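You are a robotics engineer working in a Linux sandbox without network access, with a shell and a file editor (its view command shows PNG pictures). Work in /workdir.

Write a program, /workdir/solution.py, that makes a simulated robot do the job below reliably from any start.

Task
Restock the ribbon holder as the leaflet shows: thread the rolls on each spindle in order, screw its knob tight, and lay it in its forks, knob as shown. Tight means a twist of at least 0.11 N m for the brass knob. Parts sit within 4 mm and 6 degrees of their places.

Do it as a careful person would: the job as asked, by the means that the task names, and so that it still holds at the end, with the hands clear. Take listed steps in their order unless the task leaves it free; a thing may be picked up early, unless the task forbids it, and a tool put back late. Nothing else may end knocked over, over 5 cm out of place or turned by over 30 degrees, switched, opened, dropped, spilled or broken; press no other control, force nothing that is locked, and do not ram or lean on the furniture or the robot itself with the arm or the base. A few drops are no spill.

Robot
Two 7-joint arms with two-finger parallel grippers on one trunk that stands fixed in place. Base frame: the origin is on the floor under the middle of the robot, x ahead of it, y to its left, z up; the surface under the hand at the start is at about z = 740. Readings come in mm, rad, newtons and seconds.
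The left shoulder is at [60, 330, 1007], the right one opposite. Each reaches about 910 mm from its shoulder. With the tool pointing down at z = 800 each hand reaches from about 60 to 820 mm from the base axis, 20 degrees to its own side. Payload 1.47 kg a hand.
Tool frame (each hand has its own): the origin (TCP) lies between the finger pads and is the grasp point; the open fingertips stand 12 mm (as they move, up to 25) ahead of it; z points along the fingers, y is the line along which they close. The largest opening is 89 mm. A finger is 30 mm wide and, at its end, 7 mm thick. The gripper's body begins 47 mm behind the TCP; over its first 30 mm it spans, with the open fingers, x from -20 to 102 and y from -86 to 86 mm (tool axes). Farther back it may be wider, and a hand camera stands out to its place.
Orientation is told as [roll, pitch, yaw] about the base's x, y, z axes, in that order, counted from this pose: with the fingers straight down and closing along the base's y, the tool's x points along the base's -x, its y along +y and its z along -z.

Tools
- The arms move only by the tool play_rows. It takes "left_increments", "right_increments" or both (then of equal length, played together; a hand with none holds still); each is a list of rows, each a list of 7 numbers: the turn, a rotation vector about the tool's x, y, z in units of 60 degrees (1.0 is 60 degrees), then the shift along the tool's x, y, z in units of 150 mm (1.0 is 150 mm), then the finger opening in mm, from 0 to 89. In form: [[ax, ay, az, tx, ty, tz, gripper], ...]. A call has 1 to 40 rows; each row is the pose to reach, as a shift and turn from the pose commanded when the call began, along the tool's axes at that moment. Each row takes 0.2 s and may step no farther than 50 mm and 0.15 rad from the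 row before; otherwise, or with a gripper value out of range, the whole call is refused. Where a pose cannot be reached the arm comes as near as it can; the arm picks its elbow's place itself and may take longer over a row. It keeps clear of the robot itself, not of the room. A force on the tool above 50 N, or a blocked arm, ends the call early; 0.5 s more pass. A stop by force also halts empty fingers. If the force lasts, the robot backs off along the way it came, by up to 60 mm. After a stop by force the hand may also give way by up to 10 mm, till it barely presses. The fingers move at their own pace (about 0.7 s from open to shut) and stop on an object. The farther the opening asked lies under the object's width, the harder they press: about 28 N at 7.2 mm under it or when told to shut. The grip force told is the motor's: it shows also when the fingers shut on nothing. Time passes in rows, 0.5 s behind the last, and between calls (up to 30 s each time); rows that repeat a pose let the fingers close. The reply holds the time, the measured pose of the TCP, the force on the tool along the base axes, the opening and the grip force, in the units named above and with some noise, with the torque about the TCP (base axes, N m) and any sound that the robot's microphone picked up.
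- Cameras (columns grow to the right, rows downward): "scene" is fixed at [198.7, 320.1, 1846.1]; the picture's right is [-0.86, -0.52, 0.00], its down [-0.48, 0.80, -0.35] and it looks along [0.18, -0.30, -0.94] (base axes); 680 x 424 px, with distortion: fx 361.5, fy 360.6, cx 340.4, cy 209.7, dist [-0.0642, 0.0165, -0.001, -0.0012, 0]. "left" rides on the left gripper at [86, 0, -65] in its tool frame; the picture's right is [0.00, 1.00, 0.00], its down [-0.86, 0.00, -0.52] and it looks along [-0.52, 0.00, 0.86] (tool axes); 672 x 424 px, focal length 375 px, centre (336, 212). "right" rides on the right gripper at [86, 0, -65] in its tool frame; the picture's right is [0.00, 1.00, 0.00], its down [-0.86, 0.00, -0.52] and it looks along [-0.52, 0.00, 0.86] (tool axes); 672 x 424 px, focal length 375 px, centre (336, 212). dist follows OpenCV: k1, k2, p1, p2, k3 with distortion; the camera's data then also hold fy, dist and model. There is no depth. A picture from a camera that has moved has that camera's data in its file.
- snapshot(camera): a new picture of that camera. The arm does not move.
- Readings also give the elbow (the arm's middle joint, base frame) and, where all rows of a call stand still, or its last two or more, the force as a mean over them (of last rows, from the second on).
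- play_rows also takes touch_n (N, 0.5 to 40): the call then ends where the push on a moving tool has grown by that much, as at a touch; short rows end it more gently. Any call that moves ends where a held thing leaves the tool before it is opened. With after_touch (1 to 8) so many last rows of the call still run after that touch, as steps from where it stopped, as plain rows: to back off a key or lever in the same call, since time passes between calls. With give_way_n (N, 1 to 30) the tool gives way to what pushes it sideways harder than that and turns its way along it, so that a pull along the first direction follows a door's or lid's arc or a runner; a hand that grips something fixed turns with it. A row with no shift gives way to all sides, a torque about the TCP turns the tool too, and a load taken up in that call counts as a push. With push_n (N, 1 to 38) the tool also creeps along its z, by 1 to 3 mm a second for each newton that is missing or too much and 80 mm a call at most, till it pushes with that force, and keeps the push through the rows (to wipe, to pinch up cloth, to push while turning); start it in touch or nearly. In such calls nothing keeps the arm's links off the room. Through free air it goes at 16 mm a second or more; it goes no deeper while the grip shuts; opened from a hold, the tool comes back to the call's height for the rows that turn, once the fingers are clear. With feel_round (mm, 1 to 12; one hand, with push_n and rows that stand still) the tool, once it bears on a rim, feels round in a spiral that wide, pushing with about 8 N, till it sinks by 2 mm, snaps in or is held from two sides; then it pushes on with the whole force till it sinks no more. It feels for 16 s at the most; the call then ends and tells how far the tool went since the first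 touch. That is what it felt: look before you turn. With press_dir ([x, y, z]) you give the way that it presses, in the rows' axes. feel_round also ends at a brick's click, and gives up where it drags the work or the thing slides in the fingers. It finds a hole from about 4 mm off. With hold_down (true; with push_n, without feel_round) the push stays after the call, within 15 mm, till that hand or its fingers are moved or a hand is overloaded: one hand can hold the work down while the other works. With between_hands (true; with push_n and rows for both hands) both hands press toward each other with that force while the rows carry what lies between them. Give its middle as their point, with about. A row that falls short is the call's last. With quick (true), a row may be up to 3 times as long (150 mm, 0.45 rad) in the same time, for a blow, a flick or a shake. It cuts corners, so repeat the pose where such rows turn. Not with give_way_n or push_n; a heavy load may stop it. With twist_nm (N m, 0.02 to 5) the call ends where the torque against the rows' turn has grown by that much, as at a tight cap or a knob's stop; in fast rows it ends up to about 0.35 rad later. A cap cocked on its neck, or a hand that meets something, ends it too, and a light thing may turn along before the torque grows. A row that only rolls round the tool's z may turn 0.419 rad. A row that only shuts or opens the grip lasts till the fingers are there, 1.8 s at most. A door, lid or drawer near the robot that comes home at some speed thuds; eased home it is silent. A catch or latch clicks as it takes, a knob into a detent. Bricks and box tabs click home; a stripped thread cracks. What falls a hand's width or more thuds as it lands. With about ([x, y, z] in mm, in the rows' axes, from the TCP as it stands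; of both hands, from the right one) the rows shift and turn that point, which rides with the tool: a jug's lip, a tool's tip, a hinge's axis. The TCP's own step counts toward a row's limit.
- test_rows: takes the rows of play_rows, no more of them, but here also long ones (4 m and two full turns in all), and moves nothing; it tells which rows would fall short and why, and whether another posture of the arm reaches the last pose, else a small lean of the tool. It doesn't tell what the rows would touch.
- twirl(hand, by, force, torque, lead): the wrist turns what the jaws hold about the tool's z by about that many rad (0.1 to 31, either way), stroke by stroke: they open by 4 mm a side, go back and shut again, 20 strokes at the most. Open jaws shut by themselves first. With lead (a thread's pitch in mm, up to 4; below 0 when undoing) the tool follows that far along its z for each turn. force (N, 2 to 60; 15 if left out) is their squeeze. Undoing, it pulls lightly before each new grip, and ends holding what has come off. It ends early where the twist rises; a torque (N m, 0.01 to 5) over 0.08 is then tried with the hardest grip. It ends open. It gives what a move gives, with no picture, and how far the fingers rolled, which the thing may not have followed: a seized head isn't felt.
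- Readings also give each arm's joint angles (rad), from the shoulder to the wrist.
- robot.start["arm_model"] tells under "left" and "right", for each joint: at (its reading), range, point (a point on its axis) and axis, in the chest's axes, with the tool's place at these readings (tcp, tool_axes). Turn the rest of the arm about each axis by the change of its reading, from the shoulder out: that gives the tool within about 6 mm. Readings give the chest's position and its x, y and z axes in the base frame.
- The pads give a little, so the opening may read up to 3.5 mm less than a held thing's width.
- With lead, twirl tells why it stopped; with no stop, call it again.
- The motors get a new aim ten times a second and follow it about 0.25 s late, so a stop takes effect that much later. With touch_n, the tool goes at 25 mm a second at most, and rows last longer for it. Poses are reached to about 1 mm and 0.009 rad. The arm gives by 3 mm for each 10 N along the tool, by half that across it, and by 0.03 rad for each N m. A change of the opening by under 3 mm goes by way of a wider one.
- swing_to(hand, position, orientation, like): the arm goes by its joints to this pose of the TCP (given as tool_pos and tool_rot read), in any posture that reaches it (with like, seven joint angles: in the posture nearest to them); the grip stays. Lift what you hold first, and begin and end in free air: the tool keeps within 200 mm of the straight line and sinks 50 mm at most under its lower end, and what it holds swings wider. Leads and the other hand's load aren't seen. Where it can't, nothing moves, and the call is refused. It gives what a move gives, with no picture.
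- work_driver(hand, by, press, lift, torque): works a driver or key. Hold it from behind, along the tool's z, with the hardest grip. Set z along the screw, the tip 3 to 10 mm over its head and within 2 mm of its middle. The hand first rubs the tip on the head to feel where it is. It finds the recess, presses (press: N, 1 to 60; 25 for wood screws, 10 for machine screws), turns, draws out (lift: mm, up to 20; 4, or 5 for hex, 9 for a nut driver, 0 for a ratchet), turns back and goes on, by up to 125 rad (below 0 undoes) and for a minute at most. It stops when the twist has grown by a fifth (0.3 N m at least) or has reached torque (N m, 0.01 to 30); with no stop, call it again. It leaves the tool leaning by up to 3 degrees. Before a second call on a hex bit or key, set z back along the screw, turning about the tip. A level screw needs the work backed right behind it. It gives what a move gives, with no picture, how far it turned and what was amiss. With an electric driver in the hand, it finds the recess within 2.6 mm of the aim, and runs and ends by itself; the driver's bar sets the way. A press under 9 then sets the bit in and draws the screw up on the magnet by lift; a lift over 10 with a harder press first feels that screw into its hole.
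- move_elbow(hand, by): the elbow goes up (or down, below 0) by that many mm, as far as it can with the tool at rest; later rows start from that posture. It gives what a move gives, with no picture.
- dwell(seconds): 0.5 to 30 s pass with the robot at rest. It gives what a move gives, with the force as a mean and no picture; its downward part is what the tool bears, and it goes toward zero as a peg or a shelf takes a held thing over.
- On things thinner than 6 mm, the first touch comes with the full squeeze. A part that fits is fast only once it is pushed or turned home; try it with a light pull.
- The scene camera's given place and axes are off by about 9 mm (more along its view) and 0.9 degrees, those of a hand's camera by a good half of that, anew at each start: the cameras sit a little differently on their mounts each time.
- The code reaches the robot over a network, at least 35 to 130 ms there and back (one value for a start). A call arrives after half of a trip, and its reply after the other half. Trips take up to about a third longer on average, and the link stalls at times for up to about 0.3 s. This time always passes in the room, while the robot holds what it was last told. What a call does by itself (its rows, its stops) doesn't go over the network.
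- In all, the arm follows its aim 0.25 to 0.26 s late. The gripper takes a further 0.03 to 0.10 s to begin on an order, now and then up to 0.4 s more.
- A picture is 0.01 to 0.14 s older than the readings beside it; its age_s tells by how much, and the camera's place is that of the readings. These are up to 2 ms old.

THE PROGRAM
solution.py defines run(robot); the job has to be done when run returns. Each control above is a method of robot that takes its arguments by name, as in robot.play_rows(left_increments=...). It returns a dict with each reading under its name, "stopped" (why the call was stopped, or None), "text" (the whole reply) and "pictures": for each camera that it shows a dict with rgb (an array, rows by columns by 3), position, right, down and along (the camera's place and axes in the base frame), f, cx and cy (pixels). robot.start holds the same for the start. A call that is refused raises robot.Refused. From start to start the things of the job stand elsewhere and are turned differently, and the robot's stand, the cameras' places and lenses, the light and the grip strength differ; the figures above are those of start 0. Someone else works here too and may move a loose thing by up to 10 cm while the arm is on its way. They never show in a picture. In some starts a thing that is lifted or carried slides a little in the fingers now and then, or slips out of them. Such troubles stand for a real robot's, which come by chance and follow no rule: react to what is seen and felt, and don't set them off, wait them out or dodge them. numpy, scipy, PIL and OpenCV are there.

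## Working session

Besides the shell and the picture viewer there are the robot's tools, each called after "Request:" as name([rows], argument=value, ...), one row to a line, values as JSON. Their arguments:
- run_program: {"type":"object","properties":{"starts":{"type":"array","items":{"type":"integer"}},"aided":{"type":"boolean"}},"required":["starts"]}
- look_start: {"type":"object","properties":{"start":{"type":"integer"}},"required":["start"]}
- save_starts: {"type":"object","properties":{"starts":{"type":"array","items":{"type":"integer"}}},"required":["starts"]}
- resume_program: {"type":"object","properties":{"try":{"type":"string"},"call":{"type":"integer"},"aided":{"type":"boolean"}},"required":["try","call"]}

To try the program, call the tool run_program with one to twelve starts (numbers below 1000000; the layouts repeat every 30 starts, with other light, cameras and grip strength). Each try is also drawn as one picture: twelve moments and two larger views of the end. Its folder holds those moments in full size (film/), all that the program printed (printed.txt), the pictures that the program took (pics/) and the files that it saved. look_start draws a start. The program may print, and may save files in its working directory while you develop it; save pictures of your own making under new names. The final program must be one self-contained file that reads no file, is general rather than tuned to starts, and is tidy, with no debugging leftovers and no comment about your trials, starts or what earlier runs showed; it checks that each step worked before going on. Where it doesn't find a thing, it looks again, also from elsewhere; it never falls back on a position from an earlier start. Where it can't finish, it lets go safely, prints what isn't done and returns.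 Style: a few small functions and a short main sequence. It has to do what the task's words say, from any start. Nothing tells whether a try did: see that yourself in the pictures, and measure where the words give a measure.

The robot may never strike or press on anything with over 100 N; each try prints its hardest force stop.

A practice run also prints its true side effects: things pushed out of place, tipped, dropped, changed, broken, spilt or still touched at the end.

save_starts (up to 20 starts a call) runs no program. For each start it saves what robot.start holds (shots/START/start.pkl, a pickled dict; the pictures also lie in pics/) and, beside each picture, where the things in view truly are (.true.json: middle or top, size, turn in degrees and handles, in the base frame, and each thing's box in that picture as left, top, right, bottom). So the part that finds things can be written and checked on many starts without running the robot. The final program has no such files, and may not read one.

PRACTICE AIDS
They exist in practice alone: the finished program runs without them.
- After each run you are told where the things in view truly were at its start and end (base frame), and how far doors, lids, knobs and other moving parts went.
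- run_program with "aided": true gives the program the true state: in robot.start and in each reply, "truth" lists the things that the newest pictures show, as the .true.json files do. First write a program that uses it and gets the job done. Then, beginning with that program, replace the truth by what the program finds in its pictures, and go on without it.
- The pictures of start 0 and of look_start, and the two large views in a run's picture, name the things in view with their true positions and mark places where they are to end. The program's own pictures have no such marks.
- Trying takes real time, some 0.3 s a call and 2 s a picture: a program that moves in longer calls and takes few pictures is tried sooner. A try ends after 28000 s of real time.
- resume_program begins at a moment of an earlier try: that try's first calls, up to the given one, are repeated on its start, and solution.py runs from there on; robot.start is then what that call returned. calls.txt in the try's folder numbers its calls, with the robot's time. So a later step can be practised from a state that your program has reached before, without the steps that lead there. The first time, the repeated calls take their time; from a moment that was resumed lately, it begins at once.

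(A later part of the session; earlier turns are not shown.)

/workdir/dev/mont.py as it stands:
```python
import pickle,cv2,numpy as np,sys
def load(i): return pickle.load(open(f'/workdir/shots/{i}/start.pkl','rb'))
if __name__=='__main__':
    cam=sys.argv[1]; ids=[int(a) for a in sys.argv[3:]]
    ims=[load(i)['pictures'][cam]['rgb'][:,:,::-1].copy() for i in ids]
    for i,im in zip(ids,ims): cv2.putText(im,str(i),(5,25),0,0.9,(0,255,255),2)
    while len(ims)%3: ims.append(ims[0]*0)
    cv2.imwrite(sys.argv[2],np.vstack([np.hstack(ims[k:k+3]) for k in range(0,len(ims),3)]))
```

View /workdir/dev/m1.png

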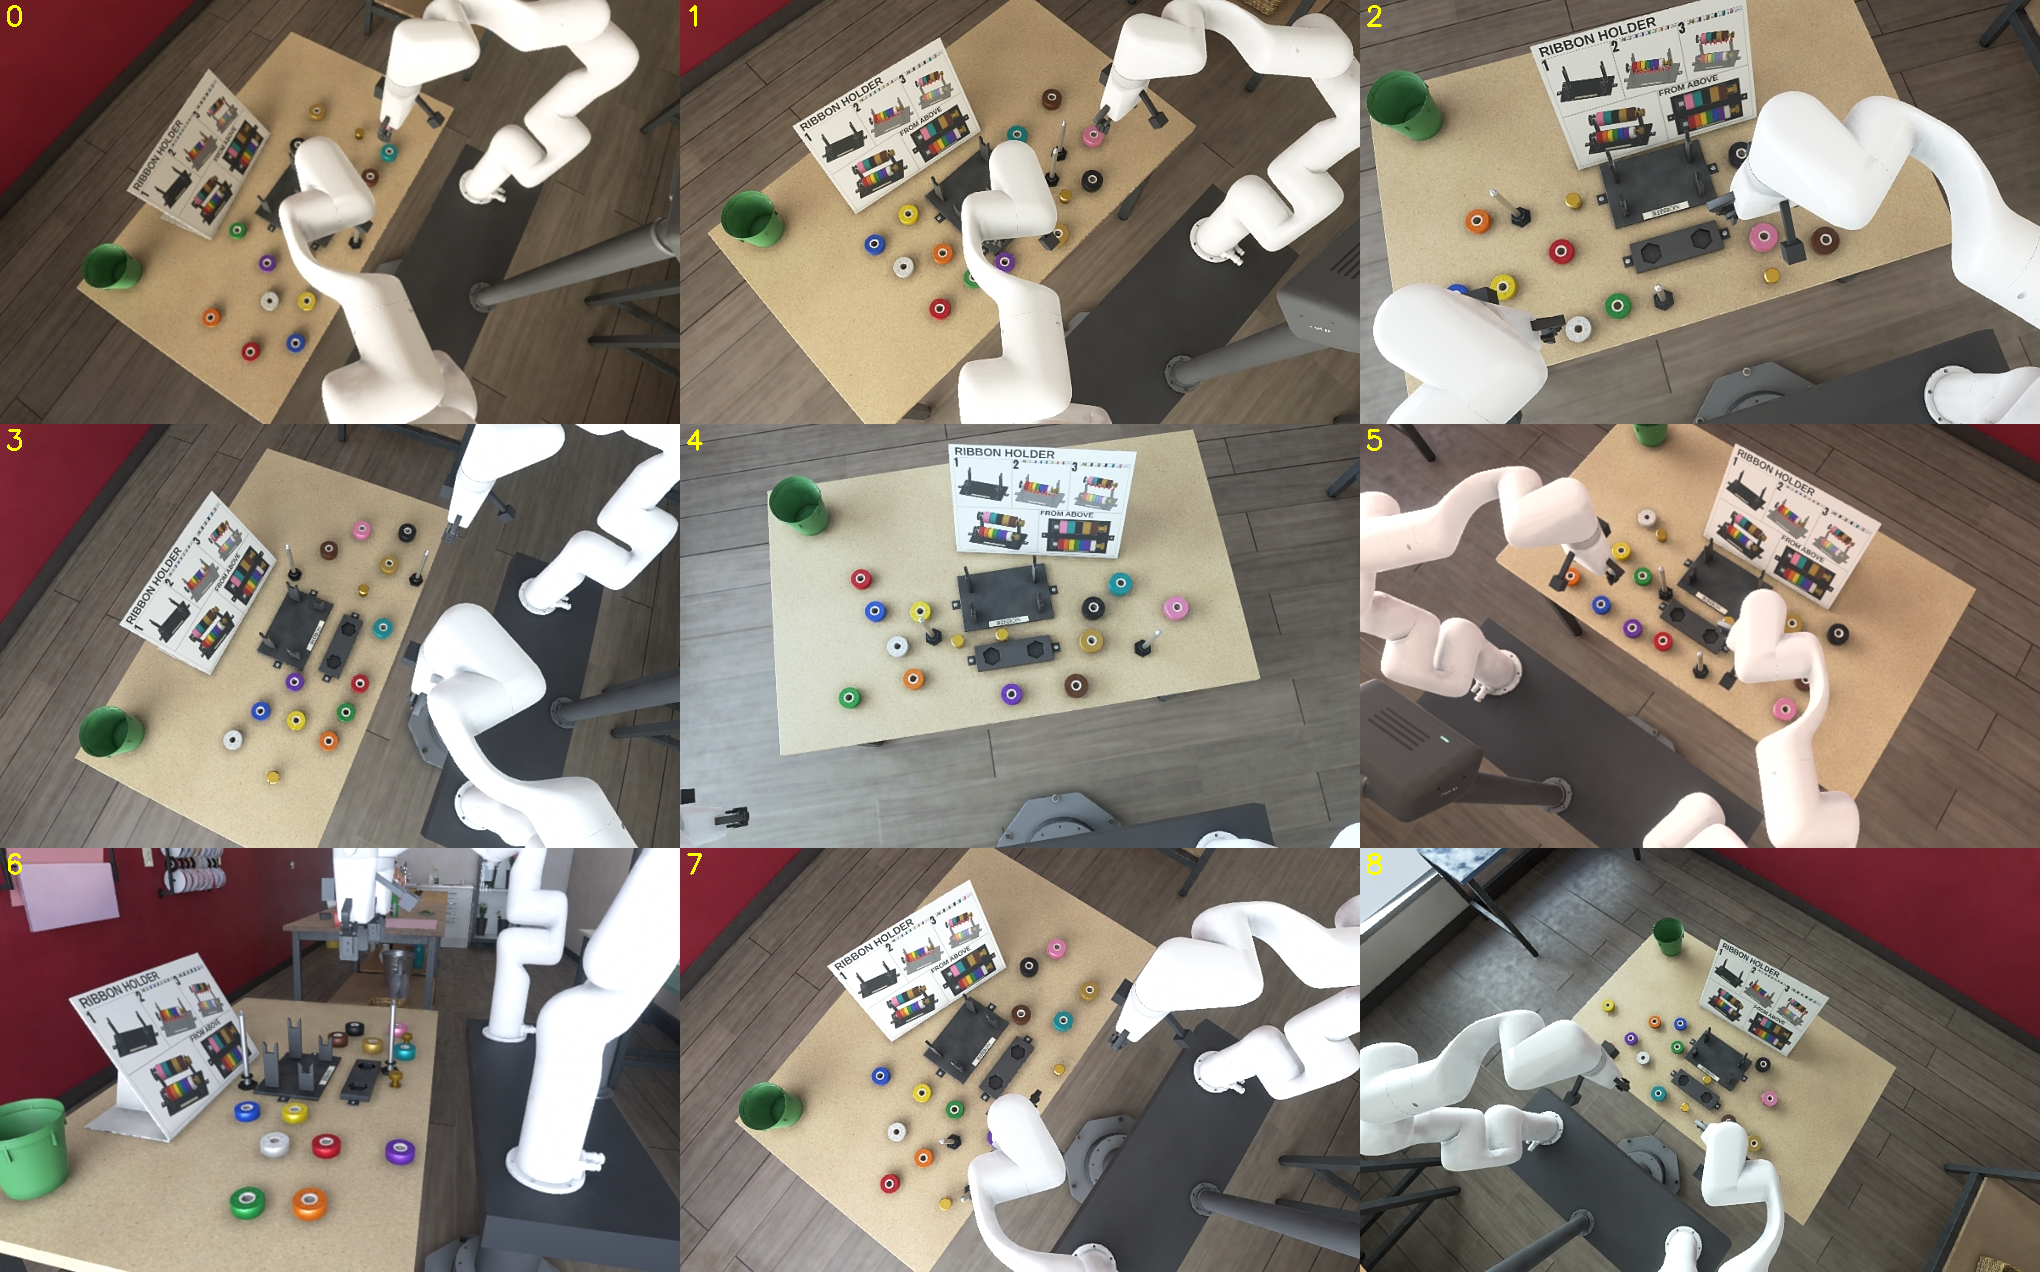

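View /workdir/dev/m2.png

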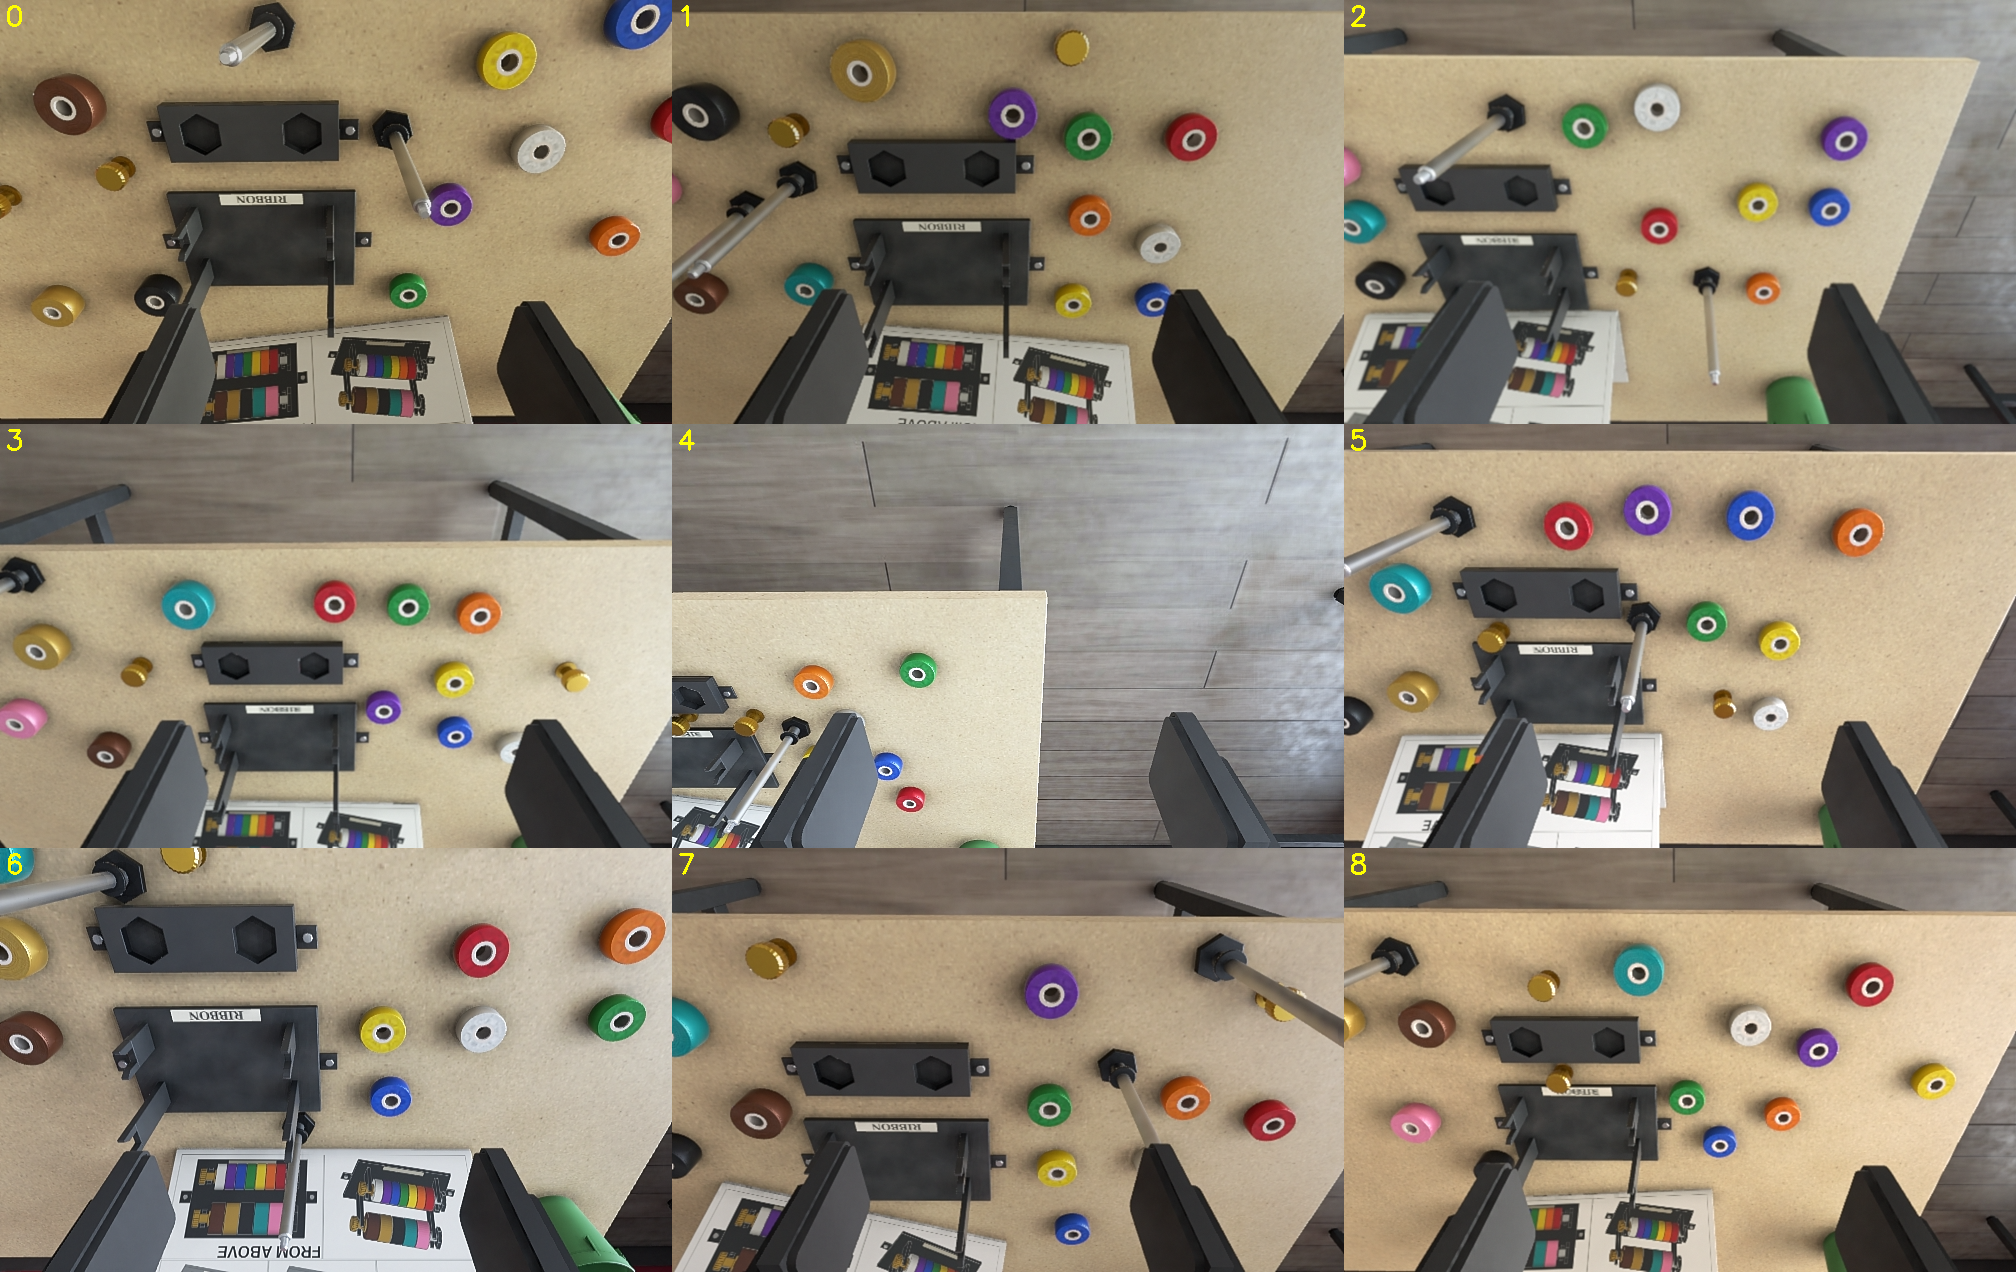

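View /workdir/dev/z.png

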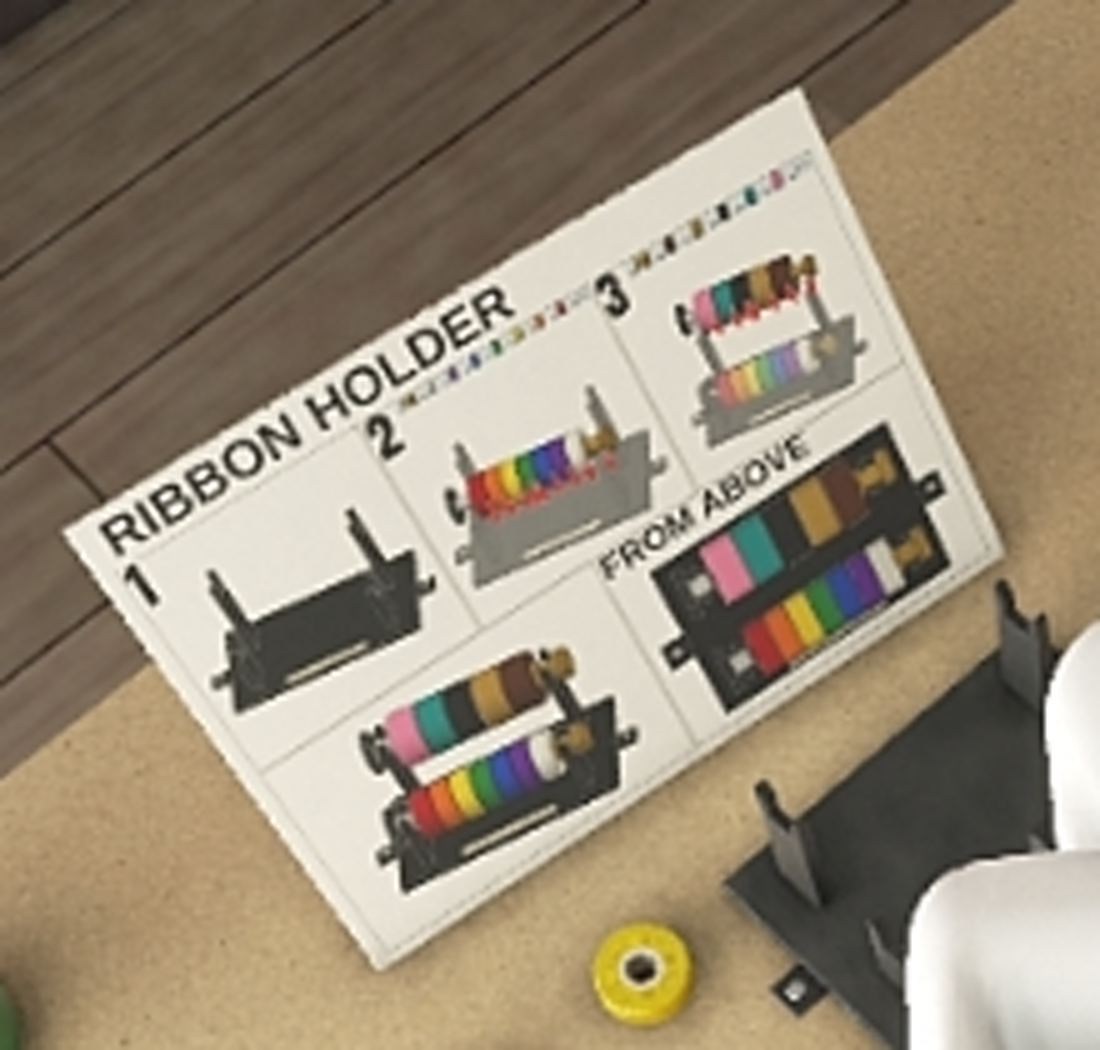

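```bash
cd /workdir; python3 dev/mont.py scene dev/m1.png 9 10 11 12 13 14 15 16 17 18 19 20;  python3 dev/mont.py scene dev/m2.png 21 22 23 24 25 26 27 28 29 30 31 34
python3 - <<'E'
import json,pickle,numpy as np
for i in range(40):
    s=pickle.load(open(f'shots/{i}/start.pkl','rb'))
    th={}
    for c in ['scene','left','right']:
        for t in json.load(open(f'shots/{i}/pics/000_{c}.true.json'))['things']:
            th[(t['name'],tuple(t['centre']))]=t
    C=np.array([t['centre'] for t in th.values()])
    print(i,len(th),sorted(set(tuple(t['size']) for t in th.values())),'z',set(t['foot_top_z'][0] for t in th.values()),C.min(0)[:2],C.max(0)[:2],s['left_tool_pos'],s['right_tool_pos'],s['left_tool_rot'],s['right_tool_rot'],s['chest position'])
E
```

```text
0 16 [(32.0, 32.0, 33.0), (40.0, 46.0, 183.0), (52.0, 52.0, 20.0), (58.0, 58.0, 28.0)] z {740.0} [ 313. -389.] [674. 483.] [373.2, 118.3, 1080.3] [353.9, -167.4, 1095.0] [0.0, 0.0, 0.0] [0.0, 0.0, 0.0] [0.0, 0.1, 1007.0]
1 16 [(32.0, 32.0, 33.0), (40.0, 46.0, 183.0), (52.0, 52.0, 20.0), (58.0, 58.0, 28.0)] z {740.0} [ 338. -333.] [682. 318.] [376.6, 107.3, 1087.7] [399.6, -233.5, 1085.5] [0.0, 0.0, 0.0] [0.0, 0.0, 0.0] [-0.0, -0.2, 1007.1]
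2 16 [(32.0, 32.0, 33.0), (40.0, 46.0, 183.0), (52.0, 52.0, 20.0), (58.0, 58.0, 28.0)] z {740.0} [ 401. -290.] [693. 585.] [370.1, 378.6, 1121.9] [462.7, -6.9, 1107.8] [0.0, 0.0, 0.0] [0.0, 0.0, 0.0] [-0.2, -0.0, 1007.0]
3 16 [(32.0, 32.0, 33.0), (40.0, 46.0, 183.0), (52.0, 52.0, 20.0), (58.0, 58.0, 28.0)] z {740.0} [ 439. -373.] [801. 480.] [355.1, 165.2, 1111.0] [404.3, -225.1, 1073.5] [0.0, 0.0, 0.0] [0.0, 0.0, 0.0] [0.0, -0.1, 1007.0]
4 16 [(32.0, 32.0, 33.0), (40.0, 46.0, 183.0), (52.0, 52.0, 20.0), (58.0, 58.0, 28.0)] z {740.0} [ 514. -354.] [875. 484.] [333.6, 622.5, 1123.8] [460.8, -655.3, 1086.8] [0.0, 0.0, 0.0] [0.0, 0.0, 0.0] [-0.0, -0.1, 1007.1]
5 16 [(32.0, 32.0, 33.0), (40.0, 46.0, 183.0), (52.0, 52.0, 20.0), (58.0, 58.0, 28.0)] z {740.0} [ 367. -368.] [673. 343.] [363.9, 144.5, 1110.7] [400.8, -231.5, 1065.0] [0.0, 0.0, 0.0] [0.0, 0.0, 0.0] [0.1, 0.2, 1006.9]
6 16 [(32.0, 32.0, 33.0), (40.0, 46.0, 183.0), (52.0, 52.0, 20.0), (58.0, 58.0, 28.0)] z {740.0} [ 304. -263.] [671. 523.] [418.1, 198.5, 1072.1] [432.2, -166.1, 1049.9] [0.0, 0.0, 0.0] [0.0, -0.002, -0.002] [0.0, -0.1, 1007.1]
7 16 [(32.0, 32.0, 33.0), (40.0, 46.0, 183.0), (52.0, 52.0, 20.0), (58.0, 58.0, 28.0)] z {740.0} [ 441. -379.] [854. 476.] [436.2, 155.3, 1028.4] [366.1, -138.7, 1136.0] [0.0, 0.0, 0.0] [0.0, 0.0, 0.0] [0.0, 0.1, 1006.8]
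8 16 [(32.0, 32.0, 33.0), (40.0, 46.0, 183.0), (52.0, 52.0, 20.0), (58.0, 58.0, 28.0)] z {740.0} [ 410. -423.] [756. 478.] [372.4, 120.9, 1133.3] [412.5, -209.7, 1033.1] [0.0, 0.0, 0.0] [0.0, -0.002, -0.002] [-0.1, -0.1, 1007.1]
9 16 [(32.0, 32.0, 33.0), (40.0, 46.0, 183.0), (52.0, 52.0, 20.0), (58.0, 58.0, 28.0)] z {740.0} [ 413. -278.] [812. 585.] [352.6, 169.9, 1122.7] [373.4, -118.2, 1109.6] [0.0, 0.0, 0.0] [0.0, 0.0, 0.0] [0.1, -0.1, 1007.2]
10 16 [(32.0, 32.0, 33.0), (40.0, 46.0, 183.0), (52.0, 52.0, 20.0), (58.0, 58.0, 28.0)] z {740.0} [ 414. -290.] [774. 454.] [378.8, 266.0, 1069.6] [371.6, -124.0, 1094.2] [0.0, 0.0, 0.0] [0.0, 0.0, 0.0] [-0.1, 0.1, 1007.1]
11 16 [(32.0, 32.0, 33.0), (40.0, 46.0, 183.0), (52.0, 52.0, 20.0), (58.0, 58.0, 28.0)] z {744.0, 740.0} [ 384. -368.] [805. 453.] [367.6, 134.6, 1110.4] [366.3, -138.8, 1079.2] [0.0, 0.0, 0.0] [0.0, 0.0, 0.0] [0.1, 0.1, 1006.7]
12 16 [(32.0, 32.0, 33.0), (40.0, 46.0, 183.0), (52.0, 52.0, 20.0), (58.0, 58.0, 28.0)] z {740.0} [ 371. -308.] [725. 568.] [391.0, 247.5, 1072.7] [437.8, -150.2, 1062.1] [0.0, -0.002, 0.0] [0.0, 0.0, 0.0] [-0.0, -0.0, 1007.0]
13 16 [(32.0, 32.0, 33.0), (40.0, 46.0, 183.0), (52.0, 52.0, 20.0), (58.0, 58.0, 28.0)] z {744.0, 740.0} [ 471. -295.] [792. 483.] [409.3, 215.8, 1068.1] [446.5, -122.0, 1027.2] [0.0, -0.002, 0.0] [0.0, 0.0, 0.0] [0.1, -0.2, 1007.1]
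14 16 [(32.0, 32.0, 33.0), (40.0, 46.0, 183.0), (52.0, 52.0, 20.0), (58.0, 58.0, 28.0)] z {740.0} [ 438. -254.] [752. 630.] [397.8, 236.2, 1050.6] [434.8, -158.1, 1043.7] [0.0, 0.0, 0.0] [0.0, 0.0, 0.0] [0.0, 0.0, 1007.1]
15 16 [(32.0, 32.0, 33.0), (40.0, 46.0, 183.0), (52.0, 52.0, 20.0), (58.0, 58.0, 28.0)] z {716.0, 740.0} [ 458. -319.] [819. 465.] [559.1, 333.3, 1027.5] [363.6, -145.7, 1097.8] [0.0, 0.0, 0.0] [0.0, 0.0, 0.0] [-0.0, 0.1, 1007.2]
16 16 [(32.0, 32.0, 33.0), (40.0, 46.0, 183.0), (52.0, 52.0, 20.0), (58.0, 58.0, 28.0)] z {740.0} [ 336. -364.] [709. 533.] [417.4, 200.3, 1085.2] [406.0, -222.2, 1035.8] [0.0, 0.0, 0.0] [0.0, 0.0, -0.002] [0.0, -0.0, 1006.9]
17 16 [(32.0, 32.0, 33.0), (40.0, 46.0, 183.0), (52.0, 52.0, 20.0), (58.0, 58.0, 28.0)] z {740.0} [ 344. -290.] [701. 564.] [404.3, 225.7, 1087.6] [515.8, -85.2, 1039.4] [0.0, 0.0, 0.0] [0.0, 0.0, 0.0] [-0.1, -0.1, 1006.9]
18 16 [(32.0, 32.0, 33.0), (40.0, 46.0, 183.0), (52.0, 52.0, 20.0), (58.0, 58.0, 28.0)] z {740.0} [ 410. -448.] [732. 521.] [355.5, 164.3, 1124.8] [380.5, -93.0, 1091.3] [0.0, 0.0, 0.0] [0.0, 0.0, 0.0] [0.1, -0.2, 1007.1]
19 16 [(32.0, 32.0, 33.0), (40.0, 46.0, 183.0), (52.0, 52.0, 20.0), (58.0, 58.0, 28.0)] z {740.0} [ 409. -408.] [714. 418.] [428.4, 175.4, 1058.3] [401.5, -230.0, 1082.4] [0.0, 0.0, 0.0] [0.0, 0.0, 0.0] [-0.0, 0.0, 1007.1]
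20 16 [(32.0, 32.0, 33.0), (40.0, 46.0, 183.0), (52.0, 52.0, 20.0), (58.0, 58.0, 28.0)] z {740.0} [ 474. -277.] [778. 590.] [350.6, 174.4, 1107.2] [421.0, -192.1, 1037.1] [0.0, 0.0, 0.0] [0.0, 0.0, 0.0] [0.1, 0.2, 1007.1]
21 16 [(32.0, 32.0, 33.0), (40.0, 46.0, 183.0), (52.0, 52.0, 20.0), (58.0, 58.0, 28.0)] z {740.0} [ 337. -229.] [727. 643.] [368.8, 279.7, 1120.5] [386.6, -62.9, 1128.5] [0.0, 0.0, 0.0] [0.0, 0.0, 0.0] [0.0, -0.1, 1006.9]
22 16 [(32.0, 32.0, 33.0), (40.0, 46.0, 183.0), (52.0, 52.0, 20.0), (58.0, 58.0, 28.0)] z {740.0} [ 401. -236.] [842. 559.] [396.6, 238.4, 1085.7] [387.7, -54.7, 1067.7] [0.0, -0.002, 0.0] [0.0, 0.0, 0.0] [0.1, -0.1, 1006.9]
23 16 [(32.0, 32.0, 33.0), (40.0, 46.0, 183.0), (52.0, 52.0, 20.0), (58.0, 58.0, 28.0)] z {740.0} [ 392. -162.] [827. 708.] [357.9, 293.3, 1094.5] [460.8, -41.4, 1116.4] [0.0, 0.0, 0.0] [0.0, 0.0, 0.0] [-0.0, -0.0, 1007.1]
24 16 [(32.0, 32.0, 33.0), (40.0, 46.0, 183.0), (52.0, 52.0, 20.0), (58.0, 58.0, 28.0)] z {740.0} [ 406. -114.] [819. 565.] [437.3, 497.7, 1036.7] [391.4, 8.4, 1116.8] [0.0, 0.0, 0.0] [0.0, 0.0, 0.0] [0.2, -0.2, 1007.1]
25 16 [(32.0, 32.0, 33.0), (40.0, 46.0, 183.0), (52.0, 52.0, 20.0), (58.0, 58.0, 28.0)] z {740.0} [ 307. -394.] [744. 536.] [391.9, 246.3, 1104.9] [483.5, -113.7, 1038.1] [0.0, 0.0, 0.0] [0.0, 0.0, 0.0] [-0.2, 0.0, 1007.1]
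26 16 [(32.0, 32.0, 33.0), (40.0, 46.0, 183.0), (52.0, 52.0, 20.0), (58.0, 58.0, 28.0)] z {739.0, 740.0} [ 296. -376.] [646. 539.] [409.7, 285.8, 1054.8] [450.9, -104.3, 1030.8] [0.0, 0.0, 0.0] [0.0, 0.0, 0.0] [-0.0, -0.1, 1006.9]
27 16 [(32.0, 32.0, 33.0), (40.0, 46.0, 183.0), (52.0, 52.0, 20.0), (58.0, 58.0, 28.0)] z {740.0} [ 347. -411.] [724. 456.] [434.4, 159.6, 1045.6] [388.5, -251.3, 1072.7] [0.0, 0.0, 0.0] [0.0, 0.0, 0.0] [-0.1, 0.1, 1007.1]
28 16 [(32.0, 32.0, 33.0), (40.0, 46.0, 183.0), (52.0, 52.0, 20.0), (58.0, 58.0, 28.0)] z {740.0} [ 349. -305.] [717. 448.] [412.2, 210.4, 1064.2] [374.9, -113.2, 1083.2] [0.0, -0.001, 0.0] [0.0, 0.0, 0.0] [-0.1, -0.2, 1007.1]
29 16 [(32.0, 32.0, 33.0), (40.0, 46.0, 183.0), (52.0, 52.0, 20.0), (58.0, 58.0, 28.0)] z {740.0} [ 358. -295.] [724. 594.] [419.7, 326.3, 1034.4] [461.8, -32.6, 1124.8] [0.0, 0.0, 0.0] [0.0, 0.0, 0.0] [-0.0, -0.0, 1006.9]
30 16 [(32.0, 32.0, 33.0), (40.0, 46.0, 183.0), (52.0, 52.0, 20.0), (58.0, 58.0, 28.0)] z {740.0} [ 313. -389.] [673. 483.] [368.7, 132.2, 1085.4] [396.9, -238.1, 1044.9] [0.0, 0.0, 0.0] [0.0, 0.0, -0.002] [-0.0, 0.0, 1006.9]
31 16 [(32.0, 32.0, 33.0), (40.0, 46.0, 183.0), (52.0, 52.0, 20.0), (58.0, 58.0, 28.0)] z {740.0} [ 338. -333.] [682. 318.] [384.2, 76.2, 1053.7] [420.3, -193.9, 1069.9] [0.0, 0.0, 0.0] [0.0, -0.002, 0.0] [0.1, -0.1, 1007.0]
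32 16 [(32.0, 32.0, 33.0), (40.0, 46.0, 183.0), (52.0, 52.0, 20.0), (58.0, 58.0, 28.0)] z {740.0} [ 401. -291.] [693. 585.] [449.2, 457.1, 1046.5] [462.6, 1.3, 1086.6] [0.0, 0.0, 0.0] [0.0, 0.0, 0.0] [-0.1, 0.0, 1006.9]
33 16 [(32.0, 32.0, 33.0), (40.0, 46.0, 183.0), (52.0, 52.0, 20.0), (58.0, 58.0, 28.0)] z {740.0} [ 439. -373.] [801. 480.] [415.9, 203.1, 1085.3] [369.4, -129.7, 1073.2] [0.0, -0.002, 0.0] [0.0, 0.0, 0.0] [-0.0, -0.0, 1006.9]
34 16 [(32.0, 32.0, 33.0), (40.0, 46.0, 183.0), (52.0, 52.0, 20.0), (58.0, 58.0, 28.0)] z {740.0} [ 514. -354.] [875. 484.] [333.7, 622.4, 1041.8] [380.2, -94.3, 1094.8] [0.0, 0.0, 0.0] [0.0, 0.0, 0.0] [0.1, 0.0, 1007.0]
35 16 [(32.0, 32.0, 33.0), (40.0, 46.0, 183.0), (52.0, 52.0, 20.0), (58.0, 58.0, 28.0)] z {740.0} [ 367. -368.] [673. 343.] [365.3, 141.4, 1124.2] [401.8, -230.1, 1084.1] [0.0, 0.0, 0.0] [0.0, 0.0, 0.0] [-0.1, -0.0, 1006.8]
36 16 [(32.0, 32.0, 33.0), (40.0, 46.0, 183.0), (52.0, 52.0, 20.0), (58.0, 58.0, 28.0)] z {740.0} [ 304. -263.] [671. 523.] [335.3, 202.4, 1129.5] [377.7, -103.6, 1123.4] [0.0, 0.0, 0.0] [0.0, 0.0, 0.0] [0.2, 0.0, 1007.1]
37 16 [(32.0, 32.0, 33.0), (40.0, 46.0, 183.0), (52.0, 52.0, 20.0), (58.0, 58.0, 28.0)] z {740.0} [ 441. -379.] [855. 476.] [410.6, 213.1, 1082.1] [369.6, -129.7, 1129.5] [0.0, -0.002, 0.0] [0.0, 0.0, 0.0] [-0.1, 0.1, 1007.0]
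38 16 [(32.0, 32.0, 33.0), (40.0, 46.0, 183.0), (52.0, 52.0, 20.0), (58.0, 58.0, 28.0)] z {740.0} [ 410. -423.] [756. 478.] [444.5, 129.1, 1060.1] [464.4, -162.7, 1029.5] [0.0, 0.0, 0.0] [0.0, 0.0, 0.0] [0.2, -0.0, 1007.0]
39 16 [(32.0, 32.0, 33.0), (40.0, 46.0, 183.0), (52.0, 52.0, 20.0), (58.0, 58.0, 28.0)] z {740.0} [ 413. -278.] [812. 585.] [412.0, 211.3, 1079.9] [380.5, -92.9, 1064.3] [0.0, -0.002, 0.0] [0.0, 0.0, 0.0] [0.1, -0.0, 1007.0]
```

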